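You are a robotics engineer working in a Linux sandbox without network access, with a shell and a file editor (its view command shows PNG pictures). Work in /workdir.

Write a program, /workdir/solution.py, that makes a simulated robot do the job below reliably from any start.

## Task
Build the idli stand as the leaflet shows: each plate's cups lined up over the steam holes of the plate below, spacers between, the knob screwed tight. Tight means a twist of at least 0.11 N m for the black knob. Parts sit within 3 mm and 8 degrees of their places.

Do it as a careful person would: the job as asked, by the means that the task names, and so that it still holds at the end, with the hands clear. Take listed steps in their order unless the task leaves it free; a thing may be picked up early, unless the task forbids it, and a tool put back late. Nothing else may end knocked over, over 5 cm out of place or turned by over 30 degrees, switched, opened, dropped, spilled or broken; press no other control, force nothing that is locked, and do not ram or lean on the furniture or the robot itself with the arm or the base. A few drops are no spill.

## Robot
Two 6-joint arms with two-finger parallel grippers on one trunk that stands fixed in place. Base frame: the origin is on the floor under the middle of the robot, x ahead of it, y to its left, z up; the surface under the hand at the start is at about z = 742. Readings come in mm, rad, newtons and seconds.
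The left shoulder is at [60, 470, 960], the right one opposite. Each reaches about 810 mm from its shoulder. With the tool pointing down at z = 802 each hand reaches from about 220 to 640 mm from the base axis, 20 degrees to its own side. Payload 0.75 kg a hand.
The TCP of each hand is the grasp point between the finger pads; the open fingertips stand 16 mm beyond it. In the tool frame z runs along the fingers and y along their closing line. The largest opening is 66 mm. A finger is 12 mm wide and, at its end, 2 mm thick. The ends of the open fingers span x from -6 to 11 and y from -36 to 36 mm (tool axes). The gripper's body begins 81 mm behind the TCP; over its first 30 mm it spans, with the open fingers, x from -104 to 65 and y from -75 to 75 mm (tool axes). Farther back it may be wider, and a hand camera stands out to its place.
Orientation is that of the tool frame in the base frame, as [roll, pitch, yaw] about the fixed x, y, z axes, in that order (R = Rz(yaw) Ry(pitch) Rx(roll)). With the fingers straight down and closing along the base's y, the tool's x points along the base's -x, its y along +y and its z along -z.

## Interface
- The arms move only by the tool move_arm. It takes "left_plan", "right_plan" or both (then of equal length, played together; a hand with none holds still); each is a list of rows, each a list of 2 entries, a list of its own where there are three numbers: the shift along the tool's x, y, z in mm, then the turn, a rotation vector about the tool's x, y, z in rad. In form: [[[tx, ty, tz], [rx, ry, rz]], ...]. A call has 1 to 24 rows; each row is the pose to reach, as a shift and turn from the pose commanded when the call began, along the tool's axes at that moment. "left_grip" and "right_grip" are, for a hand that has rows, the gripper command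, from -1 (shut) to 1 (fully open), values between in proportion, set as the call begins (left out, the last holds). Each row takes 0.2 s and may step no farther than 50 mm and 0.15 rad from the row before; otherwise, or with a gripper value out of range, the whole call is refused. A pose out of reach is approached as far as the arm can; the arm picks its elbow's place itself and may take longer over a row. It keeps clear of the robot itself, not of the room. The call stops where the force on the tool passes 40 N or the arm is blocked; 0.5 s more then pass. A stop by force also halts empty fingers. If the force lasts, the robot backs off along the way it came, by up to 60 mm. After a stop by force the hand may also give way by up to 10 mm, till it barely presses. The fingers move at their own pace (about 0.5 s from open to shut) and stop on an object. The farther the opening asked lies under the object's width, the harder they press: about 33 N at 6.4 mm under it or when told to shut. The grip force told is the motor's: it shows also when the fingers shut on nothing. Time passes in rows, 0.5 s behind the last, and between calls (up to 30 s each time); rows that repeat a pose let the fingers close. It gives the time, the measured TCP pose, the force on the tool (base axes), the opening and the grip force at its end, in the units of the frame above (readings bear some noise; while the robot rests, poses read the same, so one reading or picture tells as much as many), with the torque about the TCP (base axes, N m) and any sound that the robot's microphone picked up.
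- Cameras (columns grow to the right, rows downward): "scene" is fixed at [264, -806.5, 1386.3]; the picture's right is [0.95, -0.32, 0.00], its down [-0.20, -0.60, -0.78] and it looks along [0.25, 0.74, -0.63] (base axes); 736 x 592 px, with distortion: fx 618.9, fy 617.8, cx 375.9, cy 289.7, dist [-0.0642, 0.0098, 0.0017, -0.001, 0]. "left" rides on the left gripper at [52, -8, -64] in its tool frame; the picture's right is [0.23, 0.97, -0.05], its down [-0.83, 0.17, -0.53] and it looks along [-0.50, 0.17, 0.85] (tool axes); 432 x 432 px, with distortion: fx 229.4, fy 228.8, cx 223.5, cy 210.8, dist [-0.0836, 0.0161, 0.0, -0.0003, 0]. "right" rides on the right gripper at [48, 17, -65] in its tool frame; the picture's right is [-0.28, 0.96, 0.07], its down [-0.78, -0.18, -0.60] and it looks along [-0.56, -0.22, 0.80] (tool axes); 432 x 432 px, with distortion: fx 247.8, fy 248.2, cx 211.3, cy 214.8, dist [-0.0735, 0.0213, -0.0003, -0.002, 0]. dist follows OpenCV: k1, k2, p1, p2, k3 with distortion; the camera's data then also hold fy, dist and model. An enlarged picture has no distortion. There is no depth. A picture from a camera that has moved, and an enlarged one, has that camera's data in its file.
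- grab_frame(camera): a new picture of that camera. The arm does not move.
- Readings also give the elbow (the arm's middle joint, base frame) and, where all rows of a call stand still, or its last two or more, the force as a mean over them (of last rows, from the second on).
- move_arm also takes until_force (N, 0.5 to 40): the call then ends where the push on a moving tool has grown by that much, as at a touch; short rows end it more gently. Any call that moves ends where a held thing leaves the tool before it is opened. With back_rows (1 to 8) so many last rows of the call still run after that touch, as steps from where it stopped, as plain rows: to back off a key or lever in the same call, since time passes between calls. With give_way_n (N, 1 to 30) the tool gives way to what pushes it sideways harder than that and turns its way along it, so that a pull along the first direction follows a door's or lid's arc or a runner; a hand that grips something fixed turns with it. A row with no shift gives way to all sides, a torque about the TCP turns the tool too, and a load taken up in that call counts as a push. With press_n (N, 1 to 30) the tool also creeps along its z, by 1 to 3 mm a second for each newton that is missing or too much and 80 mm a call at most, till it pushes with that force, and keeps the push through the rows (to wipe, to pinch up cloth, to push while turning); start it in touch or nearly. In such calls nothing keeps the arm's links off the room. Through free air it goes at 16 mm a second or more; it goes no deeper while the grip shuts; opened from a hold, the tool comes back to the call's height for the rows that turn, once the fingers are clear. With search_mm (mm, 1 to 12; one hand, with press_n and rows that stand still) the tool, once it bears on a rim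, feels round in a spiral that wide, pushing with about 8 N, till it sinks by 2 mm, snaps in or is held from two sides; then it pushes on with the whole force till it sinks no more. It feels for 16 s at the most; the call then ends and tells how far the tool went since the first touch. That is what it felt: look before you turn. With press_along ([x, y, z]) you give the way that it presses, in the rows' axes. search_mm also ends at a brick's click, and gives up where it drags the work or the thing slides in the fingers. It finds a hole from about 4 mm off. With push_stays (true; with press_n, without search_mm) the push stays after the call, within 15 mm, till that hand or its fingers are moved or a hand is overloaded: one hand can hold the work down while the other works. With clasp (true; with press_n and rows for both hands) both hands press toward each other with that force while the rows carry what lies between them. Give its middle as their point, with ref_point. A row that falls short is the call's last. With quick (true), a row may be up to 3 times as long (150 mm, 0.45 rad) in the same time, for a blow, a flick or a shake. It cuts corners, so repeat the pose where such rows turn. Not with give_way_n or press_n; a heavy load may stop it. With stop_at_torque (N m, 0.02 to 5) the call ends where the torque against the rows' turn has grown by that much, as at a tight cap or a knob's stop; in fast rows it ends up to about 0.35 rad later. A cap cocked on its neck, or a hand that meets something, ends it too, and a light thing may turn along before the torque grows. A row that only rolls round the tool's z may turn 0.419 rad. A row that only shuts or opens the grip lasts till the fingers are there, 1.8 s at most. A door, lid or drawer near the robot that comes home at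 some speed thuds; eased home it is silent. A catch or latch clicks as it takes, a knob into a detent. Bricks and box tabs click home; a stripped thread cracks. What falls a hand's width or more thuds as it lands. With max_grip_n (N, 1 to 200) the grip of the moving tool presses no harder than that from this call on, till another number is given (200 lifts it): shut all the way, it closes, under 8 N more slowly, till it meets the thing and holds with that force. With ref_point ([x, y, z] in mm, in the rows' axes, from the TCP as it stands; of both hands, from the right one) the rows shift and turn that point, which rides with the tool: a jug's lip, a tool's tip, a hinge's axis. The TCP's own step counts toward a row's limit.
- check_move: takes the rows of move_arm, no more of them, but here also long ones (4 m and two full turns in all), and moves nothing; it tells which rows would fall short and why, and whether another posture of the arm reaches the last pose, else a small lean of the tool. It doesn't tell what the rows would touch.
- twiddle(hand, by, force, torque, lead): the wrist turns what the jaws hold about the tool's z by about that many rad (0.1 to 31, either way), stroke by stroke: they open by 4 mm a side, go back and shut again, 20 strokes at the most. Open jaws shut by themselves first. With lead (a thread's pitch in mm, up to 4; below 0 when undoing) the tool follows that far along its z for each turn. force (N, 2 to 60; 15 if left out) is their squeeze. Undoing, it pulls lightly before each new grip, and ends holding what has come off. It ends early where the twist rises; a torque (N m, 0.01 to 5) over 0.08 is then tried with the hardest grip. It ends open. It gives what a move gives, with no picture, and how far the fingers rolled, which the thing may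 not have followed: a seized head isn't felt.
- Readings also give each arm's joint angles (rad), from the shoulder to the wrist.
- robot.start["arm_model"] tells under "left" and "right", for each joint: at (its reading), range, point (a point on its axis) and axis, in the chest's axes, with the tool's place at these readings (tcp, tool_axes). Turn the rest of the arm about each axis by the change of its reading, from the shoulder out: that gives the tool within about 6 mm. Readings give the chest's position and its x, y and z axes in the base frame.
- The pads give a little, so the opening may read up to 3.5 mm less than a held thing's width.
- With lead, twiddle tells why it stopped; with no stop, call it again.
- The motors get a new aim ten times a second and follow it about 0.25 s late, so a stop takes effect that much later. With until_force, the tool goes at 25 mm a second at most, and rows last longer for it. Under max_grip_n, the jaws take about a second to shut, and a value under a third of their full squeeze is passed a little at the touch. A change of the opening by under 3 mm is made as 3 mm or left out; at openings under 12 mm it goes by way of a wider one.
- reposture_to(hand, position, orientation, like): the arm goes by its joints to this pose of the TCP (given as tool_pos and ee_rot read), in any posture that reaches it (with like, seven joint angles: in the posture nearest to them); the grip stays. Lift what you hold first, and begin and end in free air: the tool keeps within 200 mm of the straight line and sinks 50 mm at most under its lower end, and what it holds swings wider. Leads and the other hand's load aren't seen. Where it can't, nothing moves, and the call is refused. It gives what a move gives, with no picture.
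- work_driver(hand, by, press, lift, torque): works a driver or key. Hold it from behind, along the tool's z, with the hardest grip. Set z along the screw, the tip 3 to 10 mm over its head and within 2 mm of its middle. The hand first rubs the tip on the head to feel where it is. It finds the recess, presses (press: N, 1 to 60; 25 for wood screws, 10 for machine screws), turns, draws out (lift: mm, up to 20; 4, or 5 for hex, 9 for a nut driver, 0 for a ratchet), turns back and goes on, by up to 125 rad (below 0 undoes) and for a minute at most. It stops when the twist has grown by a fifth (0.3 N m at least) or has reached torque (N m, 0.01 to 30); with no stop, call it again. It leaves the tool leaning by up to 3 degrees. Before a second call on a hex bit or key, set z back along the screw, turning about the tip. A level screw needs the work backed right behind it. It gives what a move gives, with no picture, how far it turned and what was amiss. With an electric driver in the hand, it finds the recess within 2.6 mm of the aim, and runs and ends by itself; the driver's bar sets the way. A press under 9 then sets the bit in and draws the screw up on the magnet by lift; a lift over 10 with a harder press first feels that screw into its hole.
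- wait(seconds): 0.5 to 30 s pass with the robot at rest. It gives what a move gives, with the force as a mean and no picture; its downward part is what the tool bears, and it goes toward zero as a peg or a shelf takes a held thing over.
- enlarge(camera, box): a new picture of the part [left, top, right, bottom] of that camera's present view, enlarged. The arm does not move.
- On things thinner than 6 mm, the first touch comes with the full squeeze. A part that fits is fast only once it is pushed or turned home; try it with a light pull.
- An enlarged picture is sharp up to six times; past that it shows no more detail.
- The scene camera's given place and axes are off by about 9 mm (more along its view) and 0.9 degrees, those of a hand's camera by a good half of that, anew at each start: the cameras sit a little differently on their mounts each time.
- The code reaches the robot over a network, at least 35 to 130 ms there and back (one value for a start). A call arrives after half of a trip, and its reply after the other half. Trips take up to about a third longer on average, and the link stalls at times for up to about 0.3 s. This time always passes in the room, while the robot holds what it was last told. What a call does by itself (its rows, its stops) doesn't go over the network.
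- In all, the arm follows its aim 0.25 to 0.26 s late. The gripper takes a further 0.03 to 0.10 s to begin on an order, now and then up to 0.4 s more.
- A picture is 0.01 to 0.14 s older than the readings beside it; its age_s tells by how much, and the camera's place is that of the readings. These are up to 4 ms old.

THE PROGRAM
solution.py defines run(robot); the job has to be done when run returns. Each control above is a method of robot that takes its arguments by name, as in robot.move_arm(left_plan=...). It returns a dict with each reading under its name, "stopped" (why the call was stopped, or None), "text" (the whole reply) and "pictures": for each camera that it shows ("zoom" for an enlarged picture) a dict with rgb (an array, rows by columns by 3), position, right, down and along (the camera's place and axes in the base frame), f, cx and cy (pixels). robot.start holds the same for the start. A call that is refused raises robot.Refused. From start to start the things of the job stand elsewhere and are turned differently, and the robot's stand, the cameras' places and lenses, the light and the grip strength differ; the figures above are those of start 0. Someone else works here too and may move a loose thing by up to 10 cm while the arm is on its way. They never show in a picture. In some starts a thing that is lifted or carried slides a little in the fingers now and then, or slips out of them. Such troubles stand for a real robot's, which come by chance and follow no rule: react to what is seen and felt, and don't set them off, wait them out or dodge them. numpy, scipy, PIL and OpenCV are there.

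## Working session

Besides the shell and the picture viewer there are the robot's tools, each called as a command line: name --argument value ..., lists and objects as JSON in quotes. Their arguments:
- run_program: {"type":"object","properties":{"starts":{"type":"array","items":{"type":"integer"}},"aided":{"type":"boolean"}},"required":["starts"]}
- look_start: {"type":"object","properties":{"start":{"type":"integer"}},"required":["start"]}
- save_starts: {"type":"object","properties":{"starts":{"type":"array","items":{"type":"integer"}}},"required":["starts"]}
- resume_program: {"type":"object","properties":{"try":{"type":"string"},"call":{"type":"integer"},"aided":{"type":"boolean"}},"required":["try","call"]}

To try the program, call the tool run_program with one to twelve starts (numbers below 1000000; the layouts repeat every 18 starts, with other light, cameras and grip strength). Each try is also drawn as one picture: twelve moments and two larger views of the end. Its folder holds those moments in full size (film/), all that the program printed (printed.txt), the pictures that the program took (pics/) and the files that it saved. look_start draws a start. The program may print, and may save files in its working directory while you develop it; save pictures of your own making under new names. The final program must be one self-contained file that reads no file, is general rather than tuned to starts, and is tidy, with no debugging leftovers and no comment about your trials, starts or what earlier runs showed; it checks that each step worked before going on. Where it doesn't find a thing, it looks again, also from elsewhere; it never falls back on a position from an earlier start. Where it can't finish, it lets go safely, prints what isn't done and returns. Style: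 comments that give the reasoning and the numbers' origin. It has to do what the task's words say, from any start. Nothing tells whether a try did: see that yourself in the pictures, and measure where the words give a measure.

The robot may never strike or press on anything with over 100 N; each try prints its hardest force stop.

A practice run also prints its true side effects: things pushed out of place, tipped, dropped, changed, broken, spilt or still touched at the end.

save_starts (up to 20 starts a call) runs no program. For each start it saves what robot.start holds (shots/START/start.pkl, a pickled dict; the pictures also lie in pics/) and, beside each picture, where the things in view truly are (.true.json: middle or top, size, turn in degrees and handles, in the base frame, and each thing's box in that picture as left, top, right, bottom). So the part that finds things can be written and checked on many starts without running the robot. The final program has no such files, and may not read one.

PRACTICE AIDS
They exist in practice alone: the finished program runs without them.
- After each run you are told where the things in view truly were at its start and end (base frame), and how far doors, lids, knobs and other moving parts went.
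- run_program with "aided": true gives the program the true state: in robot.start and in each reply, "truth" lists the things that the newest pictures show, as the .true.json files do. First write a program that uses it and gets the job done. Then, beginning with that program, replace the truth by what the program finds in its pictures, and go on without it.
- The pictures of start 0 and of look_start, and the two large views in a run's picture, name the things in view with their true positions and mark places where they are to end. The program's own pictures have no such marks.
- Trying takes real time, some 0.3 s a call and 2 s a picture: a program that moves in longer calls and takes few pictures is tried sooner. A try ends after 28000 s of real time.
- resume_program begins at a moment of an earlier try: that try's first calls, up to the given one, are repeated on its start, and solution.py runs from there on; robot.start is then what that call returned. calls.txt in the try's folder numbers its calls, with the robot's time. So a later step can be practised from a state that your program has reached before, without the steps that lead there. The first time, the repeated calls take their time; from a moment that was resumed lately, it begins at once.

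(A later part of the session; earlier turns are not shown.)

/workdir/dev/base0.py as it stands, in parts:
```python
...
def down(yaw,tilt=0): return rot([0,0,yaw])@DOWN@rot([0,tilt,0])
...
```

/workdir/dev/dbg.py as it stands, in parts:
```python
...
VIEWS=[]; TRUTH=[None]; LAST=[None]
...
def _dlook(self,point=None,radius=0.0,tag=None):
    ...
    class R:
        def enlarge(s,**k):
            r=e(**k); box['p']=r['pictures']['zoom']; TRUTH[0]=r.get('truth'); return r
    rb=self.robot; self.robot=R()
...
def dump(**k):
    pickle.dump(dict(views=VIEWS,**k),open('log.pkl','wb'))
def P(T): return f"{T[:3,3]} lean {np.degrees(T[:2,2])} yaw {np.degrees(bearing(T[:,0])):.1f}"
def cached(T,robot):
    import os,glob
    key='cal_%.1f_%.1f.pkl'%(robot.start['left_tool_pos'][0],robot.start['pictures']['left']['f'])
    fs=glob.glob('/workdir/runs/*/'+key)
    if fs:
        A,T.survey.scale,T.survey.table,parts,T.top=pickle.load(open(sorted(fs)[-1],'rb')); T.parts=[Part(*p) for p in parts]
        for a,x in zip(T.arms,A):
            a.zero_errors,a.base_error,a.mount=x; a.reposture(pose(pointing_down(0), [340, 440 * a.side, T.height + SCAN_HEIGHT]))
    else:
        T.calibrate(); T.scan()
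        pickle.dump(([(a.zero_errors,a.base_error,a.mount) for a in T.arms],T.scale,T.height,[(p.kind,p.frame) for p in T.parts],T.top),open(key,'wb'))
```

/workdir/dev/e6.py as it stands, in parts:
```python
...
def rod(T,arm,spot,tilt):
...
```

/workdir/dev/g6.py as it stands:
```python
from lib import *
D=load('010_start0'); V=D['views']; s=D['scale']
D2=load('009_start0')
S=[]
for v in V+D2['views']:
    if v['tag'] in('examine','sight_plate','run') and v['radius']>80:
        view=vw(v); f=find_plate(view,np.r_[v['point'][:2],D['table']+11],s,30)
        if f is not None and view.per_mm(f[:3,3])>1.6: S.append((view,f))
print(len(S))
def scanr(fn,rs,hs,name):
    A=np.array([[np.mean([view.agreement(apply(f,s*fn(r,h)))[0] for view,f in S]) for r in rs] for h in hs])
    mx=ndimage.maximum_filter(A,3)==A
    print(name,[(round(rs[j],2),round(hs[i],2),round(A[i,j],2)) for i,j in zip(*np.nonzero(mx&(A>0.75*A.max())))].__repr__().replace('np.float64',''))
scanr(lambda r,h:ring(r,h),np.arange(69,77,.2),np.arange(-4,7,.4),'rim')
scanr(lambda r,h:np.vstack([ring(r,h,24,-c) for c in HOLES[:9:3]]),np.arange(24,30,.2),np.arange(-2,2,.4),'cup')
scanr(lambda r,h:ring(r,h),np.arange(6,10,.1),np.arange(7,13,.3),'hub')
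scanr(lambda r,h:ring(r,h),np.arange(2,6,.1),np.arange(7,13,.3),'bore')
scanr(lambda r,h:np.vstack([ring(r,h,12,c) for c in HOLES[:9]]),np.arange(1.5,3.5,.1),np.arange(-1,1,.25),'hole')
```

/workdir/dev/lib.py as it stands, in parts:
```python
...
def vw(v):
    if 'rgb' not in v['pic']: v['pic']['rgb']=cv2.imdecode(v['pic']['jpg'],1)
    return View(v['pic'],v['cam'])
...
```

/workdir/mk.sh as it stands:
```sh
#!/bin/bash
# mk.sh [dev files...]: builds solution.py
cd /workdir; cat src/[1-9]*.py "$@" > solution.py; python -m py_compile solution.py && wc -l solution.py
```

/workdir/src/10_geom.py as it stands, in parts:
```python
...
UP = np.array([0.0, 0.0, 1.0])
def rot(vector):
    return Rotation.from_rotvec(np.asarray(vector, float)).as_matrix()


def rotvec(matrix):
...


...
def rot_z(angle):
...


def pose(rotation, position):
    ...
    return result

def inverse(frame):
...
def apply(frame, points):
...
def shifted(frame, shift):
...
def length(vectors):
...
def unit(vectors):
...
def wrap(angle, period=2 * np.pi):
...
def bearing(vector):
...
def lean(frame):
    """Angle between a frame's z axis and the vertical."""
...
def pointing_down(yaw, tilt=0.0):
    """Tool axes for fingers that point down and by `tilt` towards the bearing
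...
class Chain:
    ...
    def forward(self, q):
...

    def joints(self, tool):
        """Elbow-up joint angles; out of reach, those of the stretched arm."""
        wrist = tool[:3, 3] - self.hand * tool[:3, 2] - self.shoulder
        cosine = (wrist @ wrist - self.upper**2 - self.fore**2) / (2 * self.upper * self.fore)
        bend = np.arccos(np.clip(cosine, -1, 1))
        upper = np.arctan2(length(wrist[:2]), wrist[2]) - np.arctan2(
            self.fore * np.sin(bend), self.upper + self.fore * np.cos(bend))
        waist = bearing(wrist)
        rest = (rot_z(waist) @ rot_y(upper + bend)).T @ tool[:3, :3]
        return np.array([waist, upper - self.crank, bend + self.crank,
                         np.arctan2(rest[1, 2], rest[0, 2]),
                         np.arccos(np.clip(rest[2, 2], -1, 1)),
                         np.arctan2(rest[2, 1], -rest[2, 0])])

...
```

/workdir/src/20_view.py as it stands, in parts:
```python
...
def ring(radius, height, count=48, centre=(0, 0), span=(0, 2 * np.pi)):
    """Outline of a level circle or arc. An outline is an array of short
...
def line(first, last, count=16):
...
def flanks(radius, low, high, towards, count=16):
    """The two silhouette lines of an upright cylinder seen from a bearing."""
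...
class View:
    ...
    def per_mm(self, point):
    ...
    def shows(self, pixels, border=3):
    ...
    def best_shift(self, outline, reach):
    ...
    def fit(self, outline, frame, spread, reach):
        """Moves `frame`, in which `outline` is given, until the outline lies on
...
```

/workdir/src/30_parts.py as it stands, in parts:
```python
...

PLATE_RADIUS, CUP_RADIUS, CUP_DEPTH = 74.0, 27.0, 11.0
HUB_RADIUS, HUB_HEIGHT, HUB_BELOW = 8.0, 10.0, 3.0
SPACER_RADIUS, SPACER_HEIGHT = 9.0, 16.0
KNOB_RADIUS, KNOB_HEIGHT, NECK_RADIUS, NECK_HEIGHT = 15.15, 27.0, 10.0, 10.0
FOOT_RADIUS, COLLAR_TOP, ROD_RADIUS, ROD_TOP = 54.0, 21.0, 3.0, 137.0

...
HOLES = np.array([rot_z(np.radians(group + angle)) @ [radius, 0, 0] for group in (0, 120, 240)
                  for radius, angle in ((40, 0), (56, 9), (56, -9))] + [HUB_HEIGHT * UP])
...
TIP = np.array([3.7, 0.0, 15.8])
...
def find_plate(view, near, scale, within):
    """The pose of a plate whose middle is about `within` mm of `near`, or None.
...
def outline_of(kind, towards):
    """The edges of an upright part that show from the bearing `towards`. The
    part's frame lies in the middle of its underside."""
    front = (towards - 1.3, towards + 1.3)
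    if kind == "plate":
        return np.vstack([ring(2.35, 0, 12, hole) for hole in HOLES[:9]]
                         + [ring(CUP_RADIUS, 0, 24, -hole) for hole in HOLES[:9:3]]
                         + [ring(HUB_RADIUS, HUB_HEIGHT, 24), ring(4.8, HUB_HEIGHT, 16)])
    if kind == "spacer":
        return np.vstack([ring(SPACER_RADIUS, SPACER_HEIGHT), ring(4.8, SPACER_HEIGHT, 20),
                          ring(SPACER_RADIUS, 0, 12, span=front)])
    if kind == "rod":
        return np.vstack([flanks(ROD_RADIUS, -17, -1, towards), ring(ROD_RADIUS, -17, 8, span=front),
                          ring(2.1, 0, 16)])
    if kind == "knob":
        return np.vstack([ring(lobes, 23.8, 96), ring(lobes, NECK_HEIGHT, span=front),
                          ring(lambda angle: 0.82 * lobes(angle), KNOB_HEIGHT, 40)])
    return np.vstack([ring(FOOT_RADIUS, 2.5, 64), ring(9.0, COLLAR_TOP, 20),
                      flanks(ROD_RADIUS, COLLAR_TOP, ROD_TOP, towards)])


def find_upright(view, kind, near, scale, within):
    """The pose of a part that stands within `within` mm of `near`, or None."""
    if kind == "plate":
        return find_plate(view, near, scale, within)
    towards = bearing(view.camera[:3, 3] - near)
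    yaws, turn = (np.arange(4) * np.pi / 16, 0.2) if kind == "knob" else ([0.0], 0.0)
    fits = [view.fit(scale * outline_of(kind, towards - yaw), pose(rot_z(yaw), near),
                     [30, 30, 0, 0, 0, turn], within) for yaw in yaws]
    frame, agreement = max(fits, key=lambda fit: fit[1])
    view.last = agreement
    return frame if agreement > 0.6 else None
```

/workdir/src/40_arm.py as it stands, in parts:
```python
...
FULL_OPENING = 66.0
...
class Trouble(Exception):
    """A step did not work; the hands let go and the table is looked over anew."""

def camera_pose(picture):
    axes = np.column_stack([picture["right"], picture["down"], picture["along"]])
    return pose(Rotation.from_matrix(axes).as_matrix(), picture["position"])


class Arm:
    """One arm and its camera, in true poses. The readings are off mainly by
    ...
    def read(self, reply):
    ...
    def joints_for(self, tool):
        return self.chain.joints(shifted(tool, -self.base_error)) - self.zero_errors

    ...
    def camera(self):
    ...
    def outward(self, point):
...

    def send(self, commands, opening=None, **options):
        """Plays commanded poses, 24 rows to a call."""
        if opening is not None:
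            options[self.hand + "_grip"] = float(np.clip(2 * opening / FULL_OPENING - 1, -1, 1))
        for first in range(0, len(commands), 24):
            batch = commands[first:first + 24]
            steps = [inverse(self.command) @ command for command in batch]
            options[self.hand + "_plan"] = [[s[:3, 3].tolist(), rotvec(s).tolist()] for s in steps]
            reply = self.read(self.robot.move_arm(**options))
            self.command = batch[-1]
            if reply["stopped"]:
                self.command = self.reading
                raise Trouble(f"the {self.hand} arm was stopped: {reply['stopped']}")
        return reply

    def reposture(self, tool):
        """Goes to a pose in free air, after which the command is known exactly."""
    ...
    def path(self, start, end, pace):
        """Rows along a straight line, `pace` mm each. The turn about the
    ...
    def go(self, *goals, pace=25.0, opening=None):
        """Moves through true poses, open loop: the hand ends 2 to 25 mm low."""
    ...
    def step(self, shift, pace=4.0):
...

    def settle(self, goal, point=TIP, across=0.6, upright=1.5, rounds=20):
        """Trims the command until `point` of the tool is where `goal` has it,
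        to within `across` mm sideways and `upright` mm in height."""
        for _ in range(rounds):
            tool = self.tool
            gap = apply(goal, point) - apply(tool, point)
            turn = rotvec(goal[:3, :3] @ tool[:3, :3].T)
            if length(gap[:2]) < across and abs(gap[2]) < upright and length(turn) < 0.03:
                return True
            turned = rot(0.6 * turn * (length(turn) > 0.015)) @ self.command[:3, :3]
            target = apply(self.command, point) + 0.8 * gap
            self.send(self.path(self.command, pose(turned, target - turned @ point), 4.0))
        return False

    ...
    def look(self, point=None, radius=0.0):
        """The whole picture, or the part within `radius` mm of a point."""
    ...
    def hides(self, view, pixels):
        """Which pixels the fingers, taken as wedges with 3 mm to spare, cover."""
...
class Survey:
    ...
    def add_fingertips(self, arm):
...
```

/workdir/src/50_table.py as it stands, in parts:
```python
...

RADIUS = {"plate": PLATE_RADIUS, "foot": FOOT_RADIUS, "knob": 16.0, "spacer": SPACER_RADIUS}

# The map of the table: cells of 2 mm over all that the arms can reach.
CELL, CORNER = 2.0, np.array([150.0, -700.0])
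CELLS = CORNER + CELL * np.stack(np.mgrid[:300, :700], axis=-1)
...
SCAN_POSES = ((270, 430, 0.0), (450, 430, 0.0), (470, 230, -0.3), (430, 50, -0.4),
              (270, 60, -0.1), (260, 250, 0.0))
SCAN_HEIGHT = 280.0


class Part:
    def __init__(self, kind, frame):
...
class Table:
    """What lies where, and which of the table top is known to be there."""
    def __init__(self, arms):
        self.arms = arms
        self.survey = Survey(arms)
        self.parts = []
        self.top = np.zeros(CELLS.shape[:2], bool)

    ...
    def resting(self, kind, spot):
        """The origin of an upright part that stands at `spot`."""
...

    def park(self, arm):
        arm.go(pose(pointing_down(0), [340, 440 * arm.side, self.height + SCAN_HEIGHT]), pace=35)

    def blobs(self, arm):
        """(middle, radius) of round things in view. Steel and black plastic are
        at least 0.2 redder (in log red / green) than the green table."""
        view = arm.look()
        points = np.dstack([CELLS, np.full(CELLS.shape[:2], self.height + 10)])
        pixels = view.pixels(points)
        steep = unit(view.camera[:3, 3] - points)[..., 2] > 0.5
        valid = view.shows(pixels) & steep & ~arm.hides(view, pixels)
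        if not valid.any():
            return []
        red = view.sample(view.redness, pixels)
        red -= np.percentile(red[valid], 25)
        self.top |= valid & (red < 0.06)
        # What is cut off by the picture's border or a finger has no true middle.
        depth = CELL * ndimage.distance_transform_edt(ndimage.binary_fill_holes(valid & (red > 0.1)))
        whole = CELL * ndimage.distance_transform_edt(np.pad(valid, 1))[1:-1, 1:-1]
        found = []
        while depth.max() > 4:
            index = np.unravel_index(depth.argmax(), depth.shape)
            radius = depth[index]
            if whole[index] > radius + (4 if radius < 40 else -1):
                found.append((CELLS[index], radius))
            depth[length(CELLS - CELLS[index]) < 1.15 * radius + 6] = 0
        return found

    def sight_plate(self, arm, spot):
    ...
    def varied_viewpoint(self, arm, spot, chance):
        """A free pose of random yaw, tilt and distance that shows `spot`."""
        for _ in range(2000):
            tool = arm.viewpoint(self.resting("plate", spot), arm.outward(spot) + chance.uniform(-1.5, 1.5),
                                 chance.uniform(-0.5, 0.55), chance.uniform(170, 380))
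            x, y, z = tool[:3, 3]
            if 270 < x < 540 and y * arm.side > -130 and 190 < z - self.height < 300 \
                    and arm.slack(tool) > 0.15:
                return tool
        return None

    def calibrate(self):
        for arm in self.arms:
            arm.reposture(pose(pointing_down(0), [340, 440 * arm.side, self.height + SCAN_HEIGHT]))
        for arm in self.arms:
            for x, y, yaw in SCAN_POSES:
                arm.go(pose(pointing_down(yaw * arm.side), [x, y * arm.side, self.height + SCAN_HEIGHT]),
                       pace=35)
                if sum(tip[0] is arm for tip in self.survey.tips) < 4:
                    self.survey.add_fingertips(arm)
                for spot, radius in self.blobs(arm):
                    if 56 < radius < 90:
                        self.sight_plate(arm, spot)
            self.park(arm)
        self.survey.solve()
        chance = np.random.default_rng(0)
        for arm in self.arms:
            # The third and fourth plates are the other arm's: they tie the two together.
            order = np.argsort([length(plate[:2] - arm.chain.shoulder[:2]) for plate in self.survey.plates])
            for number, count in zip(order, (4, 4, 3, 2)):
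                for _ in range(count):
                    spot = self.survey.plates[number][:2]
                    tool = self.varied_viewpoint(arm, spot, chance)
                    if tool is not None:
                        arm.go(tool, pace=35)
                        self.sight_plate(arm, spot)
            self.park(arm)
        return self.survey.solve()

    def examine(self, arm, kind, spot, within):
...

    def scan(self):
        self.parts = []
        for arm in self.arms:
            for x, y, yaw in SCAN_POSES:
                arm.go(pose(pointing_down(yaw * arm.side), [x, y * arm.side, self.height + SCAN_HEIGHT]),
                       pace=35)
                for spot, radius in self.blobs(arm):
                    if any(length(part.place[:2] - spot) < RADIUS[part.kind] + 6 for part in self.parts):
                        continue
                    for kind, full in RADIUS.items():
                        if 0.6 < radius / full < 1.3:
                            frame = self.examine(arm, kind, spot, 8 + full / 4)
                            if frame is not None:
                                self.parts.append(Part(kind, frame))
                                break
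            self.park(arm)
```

```bash
cd /workdir/dev && sed -i '/^scanr/d' g6.py && cat >> g6.py <<'E'
scanr(lambda r,h:np.vstack([ring(r,0,24,-c*h/40) for c in HOLES[:9:3]]),np.arange(24,30,.2),np.arange(38,45,.2),'cup')
S=[(vw(v),v['notes'][0][2]) for v in V if v['tag']=='rod']
for Lh,rt,rr in ((17,2.1,3),(15,2.1,3),(15,1.8,3),(15,1.5,3),(14.5,1.8,3),(15.5,1.8,3),(15,1.8,2.85),(15,1.8,3.15)):
    o=[]
    for view,f in S:
        to=bearing(view.camera[:3,3]-f[:3,3]); fr=(to-1.3,to+1.3)
        o.append(view.fit(s*np.vstack([flanks(rr,-Lh,-1.2,to),ring(rr,-Lh,10,span=fr),ring(rt,0,16)]),f,[9,9,0,0,0,0],4)[1])
    print(Lh,rt,rr,np.round(o,2),np.mean(o))
E
python g6.py
```

```text
35
cup [((26.8), (41.6), (0.75))]
17 2.1 3 [0.62 0.54 0.57 0.55 0.6  0.47 0.66 0.53 0.5 ] 0.5601533846857669
15 2.1 3 [0.77 0.57 0.63 0.63 0.63 0.5  0.75 0.79 0.42] 0.6315719836287805
15 1.8 3 [0.65 0.5  0.5  0.55 0.6  0.42 0.85 0.82 0.49] 0.5990959688984491
15 1.5 3 [0.63 0.41 0.5  0.53 0.51 0.39 0.71 0.71 0.42] 0.5339984853949048
14.5 1.8 3 [0.67 0.49 0.52 0.55 0.58 0.43 0.7  0.6  0.33] 0.5407596346890488
15.5 1.8 3 [0.67 0.56 0.54 0.56 0.59 0.41 0.87 0.77 0.46] 0.6035262328047112
15 1.8 2.85 [0.63 0.53 0.55 0.47 0.52 0.56 0.79 0.88 0.67] 0.6237320324440744
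15 1.8 3.15 [0.49 0.45 0.42 0.42 0.45 0.38 0.6  0.54 0.41] 0.46219970521180415
```

```bash
cd /workdir && python - <<'E'
s=open('/workdir/src/30_parts.py').read()
a=s.index('    if kind == "plate":\n        return np.vstack([ring(2.35'); b=s.index('    if kind == "knob":\n        return np.vstack')
s=s[:a]+'''    if kind == "plate":
        return np.vstack([ring(2.5, 0, 10, hole) for hole in HOLES[:9]]
                         + [ring(26.8, 0, 20, -1.04 * hole) for hole in HOLES[:9:3]]
                         + [ring(PLATE_RADIUS, 4.0, 72), ring(3.8, HUB_HEIGHT, 24)])
    if kind == "spacer":
        return np.vstack([ring(SPACER_RADIUS, SPACER_HEIGHT), ring(4.8, SPACER_HEIGHT, 20),
                          ring(SPACER_RADIUS, 0, 12, span=front)])
    if kind == "rod":
        return np.vstack([flanks(2.9, -THREAD_LENGTH, -1.2, towards), ring(2.0, 0, 16),
                          ring(2.9, -THREAD_LENGTH, 10, span=front)])
'''+s[b:]
s=s.replace("PLATE_RADIUS, CUP_RADIUS, CUP_DEPTH = 74.0, 27.0, 11.0\nHUB_RADIUS, HUB_HEIGHT, HUB_BELOW = 8.0, 10.0, 3.0","PLATE_RADIUS, CUP_DEPTH, HUB_HEIGHT, HUB_BELOW = 74.0, 11.0, 10.0, 2.0")
s=s.replace("FOOT_RADIUS, COLLAR_TOP, ROD_RADIUS, ROD_TOP = 54.0, 21.0, 3.0, 137.0","FOOT_RADIUS, COLLAR_TOP, ROD_RADIUS, ROD_TOP, THREAD_LENGTH = 54.0, 22.0, 3.0, 137.0, 15.2")
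s=s.replace("ring(FOOT_RADIUS, 2.5, 64)","ring(FOOT_RADIUS, 3.0, 64)").replace("    view.last = agreement\n","")
s=s.replace("agreement > 0.6 else None","agreement > 0.55 else None")
open('/workdir/src/30_parts.py','w').write(s)

s=open('/workdir/src/10_geom.py').read()
s=s.replace('''    def joints(self, tool):
        """Elbow-up joint angles; out of reach, those of the stretched arm."""''','''    def joints(self, tool, least_bend=0.0):
        """Elbow-up joint angles. Out of reach, the wrist stays short of its
        place, with the elbow bent by `least_bend`."""''').replace("bend = np.arccos(np.clip(cosine, -1, 1))","bend = max(np.arccos(np.clip(cosine, -1, 1)), least_bend)")
open('/workdir/src/10_geom.py','w').write(s)

s=open('/workdir/src/40_arm.py').read()
s=s.replace("self.chain.joints(shifted(tool, -self.base_error)) - self.zero_errors","self.chain.joints(shifted(tool, -self.base_error), 0.25) - self.zero_errors")
s=s.replace('''    def settle(self''','''    def rise(self, height, pace=10.0):
        """Straight up. Friction holds the shoulder until its command leads by
        0.03 rad; without that lead the hand would first drag 7 mm inwards."""
        joints = self.chain.joints(self.command)
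        joints[1] = min(joints[1], self.chain.joints(self.reading)[1] - 0.03)
        start = self.chain.forward(joints)
        self.send([start] + self.path(start, shifted(start, height * UP), pace))

    def lower(self, goal, point=TIP, step=2.0):
        """Straight down in short steps, which keep every joint at the same edge
        of its friction and `point` within 0.5 mm of its line. Returns False if
        something bears the hand (with some 5 N) before it is there."""
        for _ in range(80):
            gap = apply(goal, point) - apply(self.tool, point)
            if gap[2] > -0.8:
                return True
            if self.reading[2, 3] - self.command[2, 3] > 6:
                break
            self.step(np.r_[np.clip(0.5 * gap[:2], -1, 1), max(gap[2], -step)], pace=10)
        return False

    def settle(self''')
s=s.replace('''def camera_pose(picture):''','''def tool_at(place, yaw, tilt, point=TIP):
    axes = pointing_down(yaw, tilt)
    return pose(axes, place - axes @ point)


def camera_pose(picture):''')
s=s.replace('''    def send(self''','''    def reaching(self, place, turn=0.0):
        """The most upright tool pose that has the fingertips at `place`."""
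        for tilt in np.arange(0, 0.75, 0.05):
            tool = tool_at(place, self.outward(place) + turn, tilt)
            if self.slack(tool) > 0.1:
                break
        return tool

    def send(self''')
open('/workdir/src/40_arm.py','w').write(s)

s=open('/workdir/src/50_table.py').read()
a=s.index('    def park(self'); b=s.index('    def blobs(')
s=s[:a]+'''    def travel(self, arm, goal, opening=None):
        """Takes an empty hand up, across and down."""
        start = arm.tool
        above = [shifted(tool, max(self.height + TRAVEL_HEIGHT - tool[2, 3], 0) * UP)
                 for tool in (start, goal)]
        arm.go(*above[int(above[0][2, 3] < start[2, 3] + 30):], goal, pace=35, opening=opening)

    def park(self, arm):
        """Out of the other arm's way, with the table's middle in view."""
        goal = pose(pointing_down(-1.4 * arm.side, 0.55), [340, 400 * arm.side, self.height + SCAN_HEIGHT])
        if length(arm.tool[:3, 3] - goal[:3, 3]) > 40:
            self.travel(arm, goal, FULL_OPENING)

    def tour(self):
        """Takes each arm in turn through the scan poses."""
        for arm in self.arms:
            for x, y, yaw in SCAN_POSES:
                self.travel(arm, pose(pointing_down(yaw * arm.side),
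                                      [x, y * arm.side, self.height + SCAN_HEIGHT]), FULL_OPENING)
                yield arm
            self.park(arm)

'''+s[b:]
s=s.replace("SCAN_HEIGHT = 280.0\n","SCAN_HEIGHT = 280.0\n# Clears the rod by 35 mm even when the arm sags by 25.\nTRAVEL_HEIGHT = 215.0\n")
s=s.replace('''        for arm in self.arms:
            for x, y, yaw in SCAN_POSES:
                arm.go(pose(pointing_down(yaw * arm.side), [x, y * arm.side, self.height + SCAN_HEIGHT]),
                       pace=35)
                if sum(tip[0] is arm for tip in self.survey.tips) < 4:
                    self.survey.add_fingertips(arm)
                for spot, radius in self.blobs(arm):
                    if 56 < radius < 90:
                        self.sight_plate(arm, spot)
            self.park(arm)
''','''        for arm in self.tour():
            if sum(tip[0] is arm for tip in self.survey.tips) < 4:
                self.survey.add_fingertips(arm)
            for spot, radius in self.blobs(arm):
                if 56 < radius < 90:
                    self.sight_plate(arm, spot)
''')
s=s.replace("y * arm.side > -130 and","-130 < y * arm.side < 420 and")
a=s.index('    def scan(self')
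s=s[:a]+'''    def identify(self, arm, spot, radius):
        eye, behind = arm.camera[:3, 3], np.r_[spot, self.height + 10]
        sight = unit(behind - eye)
        for part in self.parts:
            if length(np.cross(sight, part.place + 5 * UP - eye)) < RADIUS[part.kind] + 4:
                return None
        if radius > 0.8 * PLATE_RADIUS:
            # A plate that looks too large is nearer than the table: it is on the rod.
            near = eye + (behind - eye) * min(1, self.scale * PLATE_RADIUS / radius)
            frame = find_plate(arm.look(near, PLATE_RADIUS + 25), near, self.scale, 30)
            return None if frame is None else Part("plate", frame)
        for kind in ("foot", "knob", "spacer"):
            if 0.6 < radius / RADIUS[kind] < 1.4:
                frame = self.examine(arm, kind, spot, 8 + RADIUS[kind] / 4)
                if frame is not None:
                    return Part(kind, frame)
        return None

    def scan(self):
        """Finds the loose parts and the stand: the bare foot, or else the
        highest plate."""
        self.parts = []
        for arm in self.tour():
            for spot, radius in self.blobs(arm):
                self.parts += filter(None, [self.identify(arm, spot, radius)])
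        stands = [part for part in self.parts if part.kind == "foot"] or sorted(
            (part for part in self.parts if part.kind == "plate" and part.place[2] > self.height + 18),
            key=lambda part: -part.place[2])
        if not stands:
            raise Trouble("the stand is not to be seen")
        self.parts.remove(stands[0])
        self.stand = Part("foot", pose(np.eye(3), self.resting("foot", stands[0].place)))
        self.top_plate = stands[0].frame if stands[0].kind == "plate" else None
        self.room = CELL * ndimage.distance_transform_edt(
            np.pad(ndimage.binary_fill_holes(self.top), 1))[1:-1, 1:-1]

    def room_at(self, spots):
        """How far from `spots` the table top goes on in every direction."""
        index = np.rint((np.asarray(spots)[..., :2] - CORNER) / CELL).astype(int)
        return self.room[tuple(np.moveaxis(np.clip(index, 0, np.array(self.room.shape) - 1), -1, 0))]

    def obstacles(self, but=()):
        """Upright cylinders round all that stands here: rows of x, y, radius, top."""
        rows = [[*part.place[:2], RADIUS[part.kind], part.place[2] + TOP[part.kind]]
                for part in self.parts if part not in but]
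        if self.stand not in but:
            x, y, z = self.stand.place
            rows += [[x, y, FOOT_RADIUS, z + 12], [x, y, 25, z + ROD_TOP]]
            if self.top_plate is not None:
                rows.append([x, y, PLATE_RADIUS, self.top_plate[2, 3] + HUB_HEIGHT])
        return np.reshape(rows, (-1, 4))
'''
s=s.replace('''SPACER_RADIUS}
''','''SPACER_RADIUS}
TOP = {"plate": HUB_HEIGHT, "knob": KNOB_HEIGHT, "spacer": SPACER_HEIGHT}
''')
s=s.replace("        self.parts = []\n        self.top = np","        self.parts, self.stand, self.top_plate, self.room = [], None, None, None\n        self.top = np")
open('/workdir/src/50_table.py','w').write(s)
E
cat > src/60_plan.py <<'E'


# ---------------------------------------------------------------- planning

# Height of the fingertips over a part's origin: plates go by the hub, the stand
# by its rod, and the knob deep enough for its whole head to lie on the pads.
GRIP_HEIGHT = {"plate": 1.5, "spacer": 5.0, "knob": 9.0, "foot": 88.0}
# Opening on the way down: 6 mm or more to spare on each side.
APPROACH_OPENING = {"plate": 34.0, "spacer": 30.0, "knob": 44.0, "foot": 34.0}
# Costs count 1 for something that had better be avoided.
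IMPOSSIBLE = 5.0


def hand_shape(arm, opening):
    """Points on the hand's outside, from the data sheet and pictures of it."""
    fingers = [[x, side * (opening / 2 + y), z] for side in (-1, 1)
               for xs, y, z in (((-2, 4, 10), 2, 16), ((-7, 4, 14), 8, 0), ((-18, 0, 20), 16, -25),
                                ((-30, 0, 30), 28, -55)) for x in xs]
    rail = [[x, y, -80] for x in (-30, 25) for y in (-77, -40, 0, 40, 77)]
    bracket = [[x, y, z] for x, z in ((-70, -105), (-104, -98), (-118, -125)) for y in (-25, 25)]
    wrist = [[x, y, z] for x in (-38, 30) for y in (-30, 30) for z in (-130, -170, -210)]
    camera = arm.mount[:3, 3] + [[x, y, 0] for x in (-8, 16) for y in (-14, 14)]
    return np.vstack([fingers, rail, bracket, wrist, camera])


class Planner:
    """Chooses arms, grips and places. With the fingers straight down an arm
    reaches 560 mm from its shoulder, and each 0.1 rad of tilt adds 22 mm."""

    def __init__(self, table):
        self.table = table

    def hardship(self, arm, tool, shape, obstacles, lift):
        """Cost of a tool pose, and of the way `lift` mm up from it."""
        slack = min(arm.slack(tool), arm.slack(shifted(tool, lift * UP)))
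        if slack < 0:
            return np.inf
        points = apply(tool, shape)
        heights = points[:, 2] - self.table.height
        gaps = np.maximum(length(points[:, None, :2] - obstacles[:, :2]) - obstacles[:, 2],
                          points[:, None, 2] - obstacles[:, 3])
        gap = min(gaps.min(initial=99), heights[shape[:, 2] < -40].min())
        # The leaflet stands behind the parts and leans back by 0.45 mm per mm.
        ground = points[:, :2] - np.outer(0.4 * heights, [1, 0])
        unknown = (ground[:, 0] > 590) & (self.table.room_at(ground) < 10) | (np.abs(points[:, 1]) > 570)
        turn = wrap(bearing(tool[:, 1]) - np.pi / 2 - arm.outward(tool[:3, 3]))
        return (4 * max(0.2 - slack, 0) + (max(10 - gap, 0) / 5)**2 + 0.5 * unknown.sum()
                + 0.1 * turn**2 + 0.5 * (np.pi - lean(tool))**2)

    def grips(self, arm, part, upright):
        """Tool poses that take a part, with the fingers along its axis if `upright`."""
        yaws = arm.outward(part.place) + np.radians(np.arange(-120, 121, 10))
        height, point = GRIP_HEIGHT[part.kind], TIP
        if part.kind == "knob":
            # On two lobes, and on the axis that the wrist turns about.
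            yaws, point = bearing(part.frame[:, 0]) + np.arange(8) * np.pi / 4, TIP * [0, 1, 1]
        if part.kind == "foot" and self.table.top_plate is not None:
            height = np.clip(self.table.top_plate[2, 3] - self.table.height + 30, height,
                             (ROD_TOP - 14) * self.table.scale)
        slant = pose(rot(np.cross(UP, part.frame[:3, 2])), part.place)
        # A tilted fingertip dips one corner, 4.7 mm from its middle.
        return [slant @ tool_at((height + 4.7 * np.sin(tilt)) * UP, yaw, tilt, point)
                for tilt in ([0.0] if upright else np.arange(0, 0.75, 0.1)) for yaw in yaws]

    def transfer(self, part, targets, onto_stand=False):
        """The best way to take a part to one of the poses `targets`, as
        (arm, tool pose at the part, target), or None."""
        table, best, least = self.table, None, IMPOSSIBLE
        here = table.obstacles([part])
        there = table.obstacles([part, table.stand] if onto_stand else [part])
        for arm in table.arms:
            shape = hand_shape(arm, APPROACH_OPENING[part.kind])
            tools = self.grips(arm, part, onto_stand and part.kind == "knob")
            costs = [self.hardship(arm, tool, shape, here, 90) for tool in tools]
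            for index in np.argsort(costs):
                if costs[index] > least:
                    break
                for target in targets:
                    goal = target @ inverse(part.frame) @ tools[index]
                    cost = costs[index] + self.hardship(arm, goal, shape, there, 35)
                    if cost < least:
                        best, least = (arm, tools[index], target), cost
        return best

    def tilt_needed(self, spots, spare=0.0):
        """For each arm, about the tilt with which it reaches `spots`."""
        return np.array([np.maximum(length(spots[..., :2] - arm.chain.shoulder[:2]) + spare - 560, 0) / 220
                         for arm in self.table.arms])

    @staticmethod
    def in_the_way(part, sites):
        """Too near the finished stack for the hand to get at the part."""
        least = {"plate": 158.0, "spacer": 112.0, "knob": 150.0}[part.kind]
        return length(sites[..., :2] - part.place[:2]) < least

    def site(self):
        """Where to build. The knob takes an upright hand, which mostly cannot
        reach the foot where it stands; parts in the way or out of reach cost
        a move more."""
        table = self.table
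        sites = CELLS[::5, ::5].reshape(-1, 2)
        sites = np.vstack([table.stand.place[:2],
                           sites[(table.room_at(sites) > 70) & (sites[:, 0] > 280) & (sites[:, 0] < 500)]])
        at_site = self.tilt_needed(sites, 25)
        costs = np.where(at_site.min(axis=0) > 0, np.inf, 0.0)
        costs[1:] += (1.0 if table.top_plate is None else 4.0) + length(sites[1:] - sites[0]) / 1000
        for part in table.parts:
            tilt = np.maximum(at_site, self.tilt_needed(part.place)[:, None]).min(axis=0)
            direct = (tilt <= (0 if part.kind == "knob" else 0.6)) & ~self.in_the_way(part, sites)
            costs += np.where(direct, tilt**2, 1.0)
        return sites[costs.argmin()]

    def free_spots(self, part, site):
        """Places for a part from which an upright hand can take it to `site`,
        the best first and some way apart."""
        table = self.table
        spots = CELLS[::5, ::5].reshape(-1, 2)
        obstacles = table.obstacles([part])
        gaps = (length(spots[:, None] - obstacles[:, :2]) - obstacles[:, 2]).min(axis=1) - RADIUS[part.kind]
        tilts = self.tilt_needed(spots, 15)
        onward = np.maximum(tilts, self.tilt_needed(site, 25)[:, None]).min(axis=0)
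        hither = np.maximum(tilts, self.tilt_needed(part.place)[:, None]).min(axis=0)
        nearest = np.min([length(spots - arm.chain.shoulder[:2]) for arm in table.arms], axis=0)
        costs = (10 if part.kind == "knob" else 1) * onward + hither**2 + np.maximum(45 - gaps, 0) / 100 \
            + length(spots - part.place[:2]) / 1000
        costs[(gaps < 18) | (length(spots - site) < 175) | (nearest < 230) | (spots[:, 0] < 250)
              | (np.abs(spots[:, 1]) > 460) | (table.room_at(spots) < RADIUS[part.kind] + 15)] = np.inf
        chosen = []
        while len(chosen) < 5 and np.isfinite(costs.min()):
            chosen.append(spots[costs.argmin()])
            costs[length(spots - chosen[-1]) < 50] = np.inf
        return chosen
E
cat > src/70_hand.py <<'E'


# ---------------------------------------------------------------- handling

def track(arm, kind, frame, scale, spread):
    """A part's pose from close by, from a guess good to some mm and 0.2 rad."""
    view = arm.look(apply(frame, 8 * UP), RADIUS[kind] + 14)
    outline = scale * outline_of(kind, bearing(apply(inverse(frame), view.camera[:3, 3])))
    pixels = view.pixels(apply(frame, outline[:, 0]))
    behind_fingers = arm.hides(view, pixels) & (length(outline[:, 0, :2]) > 20)
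    outline = outline[view.shows(pixels) & ~behind_fingers]
    if len(outline) < 40:
        return None
    spread = np.multiply(spread, [1, 1, 1, 1, 1, kind != "spacer"])
    found, agreement = view.fit(outline, frame, spread, 5)
    if agreement < 0.6:
        # In the fingers a part can turn about its own axis and about the closing line.
        closing = frame[:3, :3].T @ arm.tool[:3, 1]
        steps = [np.arange(-0.24, 0.25, 0.06) if doubt else [0.0] for doubt in spread[4:]]
        guesses = [frame @ pose(rot(pitch * closing) @ rot_z(yaw), np.zeros(3))
                   for pitch, yaw in itertools.product(*steps)]
        reach = 5 * view.per_mm(frame[:3, 3])
        placed = [apply(guess, outline) for guess in guesses]
        promise = [view.agreement(one, view.best_shift(one, reach)[None])[0] for one in placed]
        fits = [view.fit(outline, guesses[index], spread, 5) for index in np.argsort(promise)[-4:]]
        found, agreement = max(fits + [(found, agreement)], key=lambda fit: fit[1])
    return found if agreement > 0.45 else None


class Load:
    """A part in a hand. `held` is its pose in the tool's frame."""

    def __init__(self, table, arm, part):
        self.table, self.arm, self.part = table, arm, part
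        self.held = inverse(arm.tool) @ part.frame

    @property
    def frame(self):
        return self.arm.tool @ self.held

    def tool_for(self, frame):
        return frame @ inverse(self.held)

    def check(self):
        """Measures anew how the part sits, for it may slide at any time."""
        kind = self.part.kind
        if self.arm.opening < 3:
            raise Trouble(f"the {kind} is not in the hand")
        if kind != "foot":
            frame = track(self.arm, kind, self.frame, self.table.scale, [3, 3, 2, 0.1, 0.1, 0.1])
            if frame is None:
                raise Trouble(f"the {kind} does not sit in the hand as it should")
            self.held = inverse(self.arm.tool) @ frame

    def carry(self, target):
        """To 20 to 45 mm above `target`. The load stays as low as what lies on
        its way allows, so that it has not far to fall should it slip."""
        table, kind = self.table, self.part.kind
        start, end = self.arm.tool, self.tool_for(target)
        tools = [start] + self.arm.path(start, end, 12.0)
        places = np.array([(tool @ self.held)[:3, 3] for tool in tools])
        obstacles = table.obstacles([self.part])
        gaps = length(places[:, None, :2] - obstacles[:, :2]) - obstacles[:, 2]
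        # The load has to clear what is beside it; the hand's body, which begins
        # 35 mm higher at the least, what is within 110 mm.
        floor = np.maximum(np.where(gaps < max(RADIUS[kind], 25) + 15, obstacles[:, 3], 0),
                           np.where(gaps < 110, obstacles[:, 3] - 35, 0)).max(axis=1, initial=table.height)
        levels = floor + (kind == "plate") * CUP_DEPTH
        levels[-1] = max(levels[-1], target[2, 3])
        levels = np.minimum(np.maximum.accumulate(levels), np.maximum.accumulate(levels[::-1])[::-1])
        # 25 mm for the sag, and 17 to spare.
        levels = ndimage.maximum_filter1d(levels, 5) + 42
        self.arm.go(*[shifted(tool, (level - place[2]) * UP)
                      for tool, place, level in zip(tools, places, levels)], pace=18)

    def set_down(self, target):
        """Lowers the part until the table bears it, and lets go."""
        arm, goal = self.arm, self.tool_for(target)
        arm.settle(shifted(goal, 14 * UP), across=2, upright=4)
        arm.lower(shifted(goal, -UP), step=3)
        self.part.frame = pose(rot_z(bearing(self.frame[:, 0])), np.r_[self.frame[:2, 3], target[2, 3]])
        arm.grip(APPROACH_OPENING[self.part.kind])
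        arm.rise(70)
E
cat > src/80_job.py <<'E'


# ----------------------------------------------------------------- the job

# The leaflet's order. Each plate is turned by 60 degrees against the one below,
# which puts its three cups over that one's three groups of steam holes.
ORDER = ("plate", "spacer", "plate", "spacer", "plate", "spacer", "plate", "knob")
THIRD = 2 * np.pi / 3
TIER = HUB_BELOW + HUB_HEIGHT + SPACER_HEIGHT
ANY_YAW = np.radians(np.arange(0, 360, 15))


class Job:
    def __init__(self, robot):
        self.robot = robot
        self.arms = [Arm(robot, hand) for hand in ("left", "right")]
        self.table = Table(self.arms)
        self.planner = Planner(self.table)
        self.load = None
        self.count = 0

    def other(self, arm):
        return self.arms[arm is self.arms[0]]

    def hover(self, arm, spot, turn=0.0):
        self.table.park(self.other(arm))
        self.table.travel(arm, arm.reaching(np.r_[spot[:2], self.table.height + 200], turn), FULL_OPENING)

    def seat(self):
        """The height of the face on which the next part comes to rest."""
        table = self.table
        if self.count == 0:
            return table.height + COLLAR_TOP * table.scale
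        return table.top_plate[2, 3] + (HUB_HEIGHT + (self.count % 2 == 0) * SPACER_HEIGHT) * table.scale

    def inspect(self, arm):
        """Counts what is on the rod, from the top plate's height and from
        whether a spacer lies on it."""
        table, scale = self.table, self.table.scale
        self.hover(arm, table.stand.place)
        first = table.height + (COLLAR_TOP + HUB_BELOW) * scale
        near = np.r_[table.stand.place[:2], first if table.top_plate is None else table.top_plate[2, 3]]
        plate = find_plate(arm.look(near, PLATE_RADIUS + 12), near, scale, 15)
        frame = table.examine(arm, "foot", near, 15) if plate is None else plate
        if frame is None:
            raise Trouble("the stand is not where it was")
        table.stand.place[:2], table.top_plate, self.count = frame[:2, 3], plate, 0
        if plate is not None:
            hub = apply(plate, HUB_HEIGHT * scale * UP)
            spacer = find_upright(arm.look(hub + 8 * UP, 22), "spacer", hub, scale, 2)
            self.count = 2 * round((plate[2, 3] - first) / (TIER * scale)) + 1 + (spacer is not None)

    def find_tip(self, arm):
        """The middle of the rod's top, where sight lines from three sides meet."""
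        table = self.table
        tip = table.stand.place + ROD_TOP * table.scale * UP
        lines = []
        for turn in (0.0, 0.8, -0.8, -0.4, 0.4):
            table.travel(arm, arm.reaching(tip + 60 * UP, turn), FULL_OPENING)
            view = arm.look(tip - 8 * UP, 18)
            eye = view.camera[:3, 3]
            frame, agreement = view.fit(table.scale * outline_of("rod", bearing(eye - tip)),
                                        pose(np.eye(3), tip), [9, 9, 0, 0, 0, 0], 4)
            if agreement > 0.35:
                sight = unit(frame[:3, 3] - eye)
                across = np.eye(3) - np.outer(sight, sight)
                lines.append(np.c_[across, across @ frame[:3, 3]])
            for three in itertools.combinations(lines, 3):
                system = np.vstack(three)
                point = np.linalg.lstsq(system[:, :3], system[:, 3], rcond=None)[0]
                if np.abs(system @ np.r_[point, -1]).max() < 0.6 and length(point - tip) < 4:
                    return point
        raise Trouble("the rod's tip cannot be made out")

    def pick(self, arm, part, tool):
        """Takes a part, looking twice on the way down whether it is still there."""
        table, kind = self.table, part.kind
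        grip = inverse(part.frame) @ tool
        table.park(self.other(arm))
        table.travel(arm, shifted(tool, (table.height + TRAVEL_HEIGHT - tool[2, 3]) * UP),
                     APPROACH_OPENING[kind])
        if kind != "foot":
            seen = table.examine(arm, kind, part.place, 10)
            if seen is not None:
                part.place[:2] = seen[:2, 3]
                arm.go(shifted(part.frame @ grip, 45 * UP))
                seen = track(arm, kind, part.frame, table.scale, [9, 9, 2 * (kind == "plate"), 0, 0, 0.1])
            if seen is None:
                raise Trouble(f"a {kind} is not where it was")
            part.frame = seen
        tool = part.frame @ grip
        arm.settle(shifted(tool, (60 if kind == "foot" else 26) * UP), across=2, upright=5)
        if not arm.settle(tool, across=0.9, rounds=10) and length(arm.tool[:3, 3] - tool[:3, 3]) > 3:
            raise Trouble(f"the hand does not get to a {kind}")
        arm.grip(0)
        self.load = Load(table, arm, part)
        arm.rise(20, pace=5)
        self.load.check()

    def move(self, part, spots):
        """Puts a part, or the stand, on the first of `spots` that can be reached."""
        for spot in spots:
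            place = self.table.resting(part.kind, spot)
            plan = self.planner.transfer(part, [pose(rot_z(yaw), place) for yaw in ANY_YAW])
            if plan is not None:
                break
        else:
            raise Trouble(f"no arm can move the {part.kind} at {part.place.round()}")
        arm, tool, target = plan
        if part.kind == "foot":
            planned = part.place.copy()
            self.inspect(arm)
            tool = shifted(tool, part.place - planned)
        self.pick(arm, part, tool)
        self.load.carry(target)
        self.load.check()
        self.load.set_down(target)
        self.load = None
        return arm

    def arrange(self):
        """Clears a site within reach and puts the stand there."""
        table = self.table
        site = self.planner.site()
        for part in table.parts:
            if self.planner.in_the_way(part, site):
                self.move(part, self.planner.free_spots(part, site))
        if length(site - table.stand.place[:2]) > 0:
            self.inspect(self.move(table.stand, [site]))

    def watch_stand(self, arm):
        """The stand's place as a parked arm sees it, from the near half of its rim."""
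        table = self.table
        radius, height = (FOOT_RADIUS, 3.0) if self.count == 0 else (PLATE_RADIUS, 4.0)
        place = table.stand.place if self.count == 0 else table.top_plate[:3, 3]
        view = arm.look(place, radius + 15)
        frame, agreement = view.fit(table.scale * ring(radius, height, 72), pose(np.eye(3), place),
                                    [20, 20, 0, 0, 0, 0], 5)
        return frame[:3, 3], agreement

    def choose(self, kind):
        """The nearest part of a kind, and the way to take it to the rod's top."""
        table = self.table
        yaws = ANY_YAW
        if kind == "plate" and self.count:
            yaws = bearing(table.top_plate[:, 0]) + THIRD * np.array([0.5, 1.5, 2.5])
        targets = [pose(rot_z(yaw), table.stand.place + ROD_TOP * table.scale * UP) for yaw in yaws]
        parts = sorted((part for part in table.parts if part.kind == kind),
                       key=lambda part: length(part.place - table.stand.place))
        if not parts:
            raise Trouble(f"no {kind} is to be seen")
        for _ in range(3):
            for part in parts:
                plan = self.planner.transfer(part, targets, onto_stand=True)
                if plan is not None:
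                    return (part,) + plan
            self.move(parts[0], self.planner.free_spots(parts[0], table.stand.place[:2]))
        raise Trouble(f"no arm can take a {kind} to the rod")

    def add(self, kind):
        """Puts the next part on the rod."""
        table = self.table
        part, arm, tool, target = self.choose(kind)
        self.inspect(arm)
        tip = self.find_tip(arm)
        before, _ = self.watch_stand(self.other(arm))
        self.pick(arm, part, tool)
        load, mouth = self.load, -(kind == "plate") * HUB_BELOW * table.scale * UP
        target = pose(target[:3, :3], tip - mouth)
        load.carry(target)
        for _ in range(3):
            load.check()
            goal, point = load.tool_for(target), apply(load.held, mouth)
            arm.settle(shifted(goal, 14 * UP), point, across=1, upright=3)
            now, agreement = self.watch_stand(self.other(arm))
            if agreement < 0.3 or length(now - before) > 2:
                raise Trouble("the stand has moved")
            if arm.lower(shifted(goal, -10 * UP), point) or kind == "knob":
                break
            arm.rise(25)
        else:
            raise Trouble(f"the {kind} does not go onto the rod")
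        if kind == "knob":
            return self.screw(arm, tip)
        # The rod stands between the fingers and must stay short of the palm, 97 mm up.
        depth = min(tip[2] - self.seat(), 91 / -goal[2, 2])
        arm.lower(shifted(goal, -depth * UP), point, step=5)
        self.load = None
        table.parts.remove(part)
        arm.grip(44)
        arm.rise(depth + 30, pace=15)
        wanted = self.count + 1
        if kind == "plate":
            table.top_plate = shifted(target, (self.seat() - tip[2]) * UP)
        self.inspect(arm)
        if self.count != wanted:
            raise Trouble(f"the {kind} is not seen on the rod")

    def screw(self, arm, tip):
        raise SystemExit

    def build(self):
        self.table.scan()
        self.inspect(self.arms[self.planner.tilt_needed(self.table.stand.place, 500).argmin()])
        self.arrange()
        while self.count < len(ORDER):
            self.add(ORDER[self.count])

    def free_hands(self):
        load, self.load = self.load, None
        if load is not None and load.arm.opening > 3:
            load.arm.rise(30)
            load.carry(load.part.frame)
            load.set_down(load.part.frame)
        for arm in self.arms:
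            arm.grip(max(arm.opening, 30))
            self.table.park(arm)
            arm.reposture(arm.tool)

    def do(self):
        self.table.calibrate()
        for _ in range(4):
            try:
                return self.build()
            except Trouble as trouble:
                print(f"Looking the table over again: {trouble}.")
                self.free_hands()
E
cat > dev/dbg2.py <<'E'

def fmt(x):
    if isinstance(x,np.ndarray): return P(x) if x.shape==(4,4) else str(x)
    if isinstance(x,Arm): return x.hand
    if isinstance(x,Part): return f'{x.kind}{x.place.round()}'
    if isinstance(x,(list,tuple)): return '('+', '.join(map(fmt,x[:4]))+')'
    if isinstance(x,float): return '%.2f'%x
    return str(x)
def say(*a): print(f"{LAST[0]['time']:.0f}s v{len(VIEWS)-1}",*a)
def spy(owner,name,pre=None,post=None):
    f=owner[name] if isinstance(owner,dict) else getattr(owner,name)
    def g(*a,**k):
        if pre: say(name,pre(*a))
        r=f(*a,**k)
        if post: say(' ',name,'->',post(r,*a))
        return r
    if isinstance(owner,dict): owner[name]=g
    else: setattr(owner,name,g)
def ag(): return ' '.join('%.2f'%n[1] for n in VIEWS[-1]['notes'])
def tl(a,t): return f"tilt {np.pi-lean(t):.2f} turn {wrap(bearing(t[:,1])-np.pi/2-a.outward(t[:3,3])):.2f} slack {a.slack(t):.2f}"
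spy(Job,'add',lambda s,k:'=========== '+k)
spy(Job,'move',lambda s,p,*a:'======= '+fmt(p)+fmt(a))
spy(Job,'pick',lambda s,a,p,t:f"{a.hand} {fmt(p)} {tl(a,t)}")
spy(Job,'inspect',None,lambda r,s,a:f"{a.hand} count {s.count} {fmt(s.table.top_plate) if s.count else s.table.stand.place} z/s {s.count and (s.table.top_plate[2,3]-s.table.height)/s.table.scale:.1f} [{ag()}]")
spy(Job,'find_tip',None,lambda r,s,a:f"{r} rel {r-s.table.stand.place-ROD_TOP*s.table.scale*UP} "+' '.join('%.2f'%v['notes'][0][1] for v in VIEWS[-5:] if v['tag']=='find_tip'))
spy(Job,'watch_stand',None,lambda r,*a:fmt(r))
spy(Table,'calibrate',None,lambda r,s:f"n {len(s.survey.sightings)} misfit {np.percentile(r,[50,90,100])} tips {len(s.survey.tips)} scale {s.scale:.3f} z {s.height:.1f}")
spy(Table,'scan',None,lambda r,s,*a:' '.join(map(fmt,[s.stand]+s.parts)))
spy(globals(),'track',None,lambda r,a,k,f,*x:f"{k} w {a.opening} [{ag()}] "+('None' if r is None else f"{(inverse(f)@r)[:3,3]} {np.degrees(rotvec(inverse(f)@r))}"))
spy(Arm,'lower',None,lambda r,a,g,p=TIP,*x:f"{r} gap {apply(a.tool,p)-apply(g,p)} lag {a.reading[2,3]-a.command[2,3]:.1f} {tl(a,g)} w {a.opening}")
_cal=Table.calibrate
def _ccal(T):
    import glob
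    st=T.arms[0].robot.start
    key='cal2_%.1f_%.1f.pkl'%(st['left_tool_pos'][0],st['pictures']['left']['f'])
    fs=glob.glob('/workdir/runs/*/'+key) if USE_CACHE else []
    if fs:
        A,T.survey.scale,T.survey.table=pickle.load(open(sorted(fs)[-1],'rb'))
        for a,x in zip(T.arms,A):
            a.zero_errors,a.base_error,a.mount=x; a.reposture(pose(pointing_down(0), [340, 440 * a.side, T.height + SCAN_HEIGHT]))
    else:
        _cal(T)
        pickle.dump(([(a.zero_errors,a.base_error,a.mount) for a in T.arms],T.scale,T.height),open(key,'wb'))
Table.calibrate=_ccal
USE_CACHE=True
def run(robot):
    J=Job(robot)
    try: J.do()
    except BaseException: traceback.print_exc()
    T=J.table
    dump(scale=T.scale,table=T.height,start=robot.start,arms=[(a.zero_errors,a.base_error,a.mount,a.command) for a in T.arms],stand=T.stand and T.stand.frame,top_plate=T.top_plate,room=T.room,load=J.load and (J.load.arm.hand,J.load.held))
    print('\n'*30+' '*2500)
E
./mk.sh dev/dbg.py dev/dbg2.py
```

```text
1394 solution.py
```

run_program --starts '[0,1]' --aided true

```text
start 0: the program ran to its end; ended at 895 s after 825 calls; force stops 0; side effects: none; picture: runs/011_start0/film.png
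truly, at the start (base frame, mm): idli stand foot middle [493.0, -49.0, 808.0], turned -9.0 degrees; idli plate middle [507.0, 101.0, 752.0], turned -77.0 degrees; steel spacer middle [344.0, 114.0, 750.0], turned 44.0 degrees; idli plate middle [509.0, -240.0, 752.0], turned -27.0 degrees; steel spacer middle [372.0, 131.0, 750.0], turned 6.0 degrees; idli plate middle [439.0, 274.0, 752.0], turned -4.0 degrees; steel spacer middle [266.0, -149.0, 750.0], turned -101.0 degrees; idli plate middle [328.0, -366.0, 752.0], turned -75.0 degrees; black knob middle [295.0, -5.0, 755.0], turned -92.0 degrees; leaflet middle [761.0, -154.0, 876.0], turned -82.0 degrees
truly, at the end (base frame, mm): idli stand foot middle [329.0, -6.0, 808.0], turned 7.0 degrees; idli plate middle [328.0, -6.0, 766.0], turned -104.0 degrees; steel spacer middle [328.0, -7.0, 783.0], turned -12.0 degrees; idli plate middle [509.0, -240.0, 752.0], turned -30.0 degrees; steel spacer middle [328.0, -7.0, 811.0], turned -6.0 degrees; idli plate middle [329.0, -6.0, 794.0], turned -44.0 degrees; steel spacer middle [266.0, -149.0, 750.0], turned -101.0 degrees; idli plate middle [328.0, -366.0, 752.0], turned -75.0 degrees; black knob middle [330.0, -187.0, 755.0], turned -112.0 degrees

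start 1: the program ran to its end; ended at 440 s after 464 calls; force stops 0; side effects: none; picture: runs/011_start1/film.png
truly, at the start (base frame, mm): idli stand foot middle [556.0, -162.0, 817.0], turned -109.0 degrees; idli plate middle [554.0, 50.0, 759.0], turned -79.0 degrees; steel spacer middle [335.0, 21.0, 756.0], turned -54.0 degrees; idli plate middle [504.0, -367.0, 759.0], turned -19.0 degrees; steel spacer middle [285.0, -114.0, 756.0], turned -52.0 degrees; idli plate middle [415.0, 170.0, 759.0], turned 7.0 degrees; steel spacer middle [372.0, -341.0, 756.0], turned -81.0 degrees; idli plate middle [307.0, -450.0, 759.0], turned -76.0 degrees; black knob middle [319.0, -288.0, 762.0], turned 18.0 degrees; leaflet middle [743.0, -171.0, 874.0], turned -99.0 degrees
truly, at the end (base frame, mm): idli stand foot middle [405.0, -70.0, 817.0], turned -93.0 degrees; idli plate middle [554.0, 50.0, 759.0], turned -79.0 degrees; steel spacer middle [335.0, 21.0, 756.0], turned -54.0 degrees; idli plate middle [504.0, -367.0, 759.0], turned -19.0 degrees; steel spacer middle [285.0, -114.0, 756.0], turned -52.0 degrees; idli plate middle [415.0, 170.0, 759.0], turned 7.0 degrees; steel spacer middle [372.0, -341.0, 756.0], turned -81.0 degrees; idli plate middle [307.0, -450.0, 759.0], turned -76.0 degrees; black knob middle [319.0, -288.0, 762.0], turned 18.0 degrees
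```

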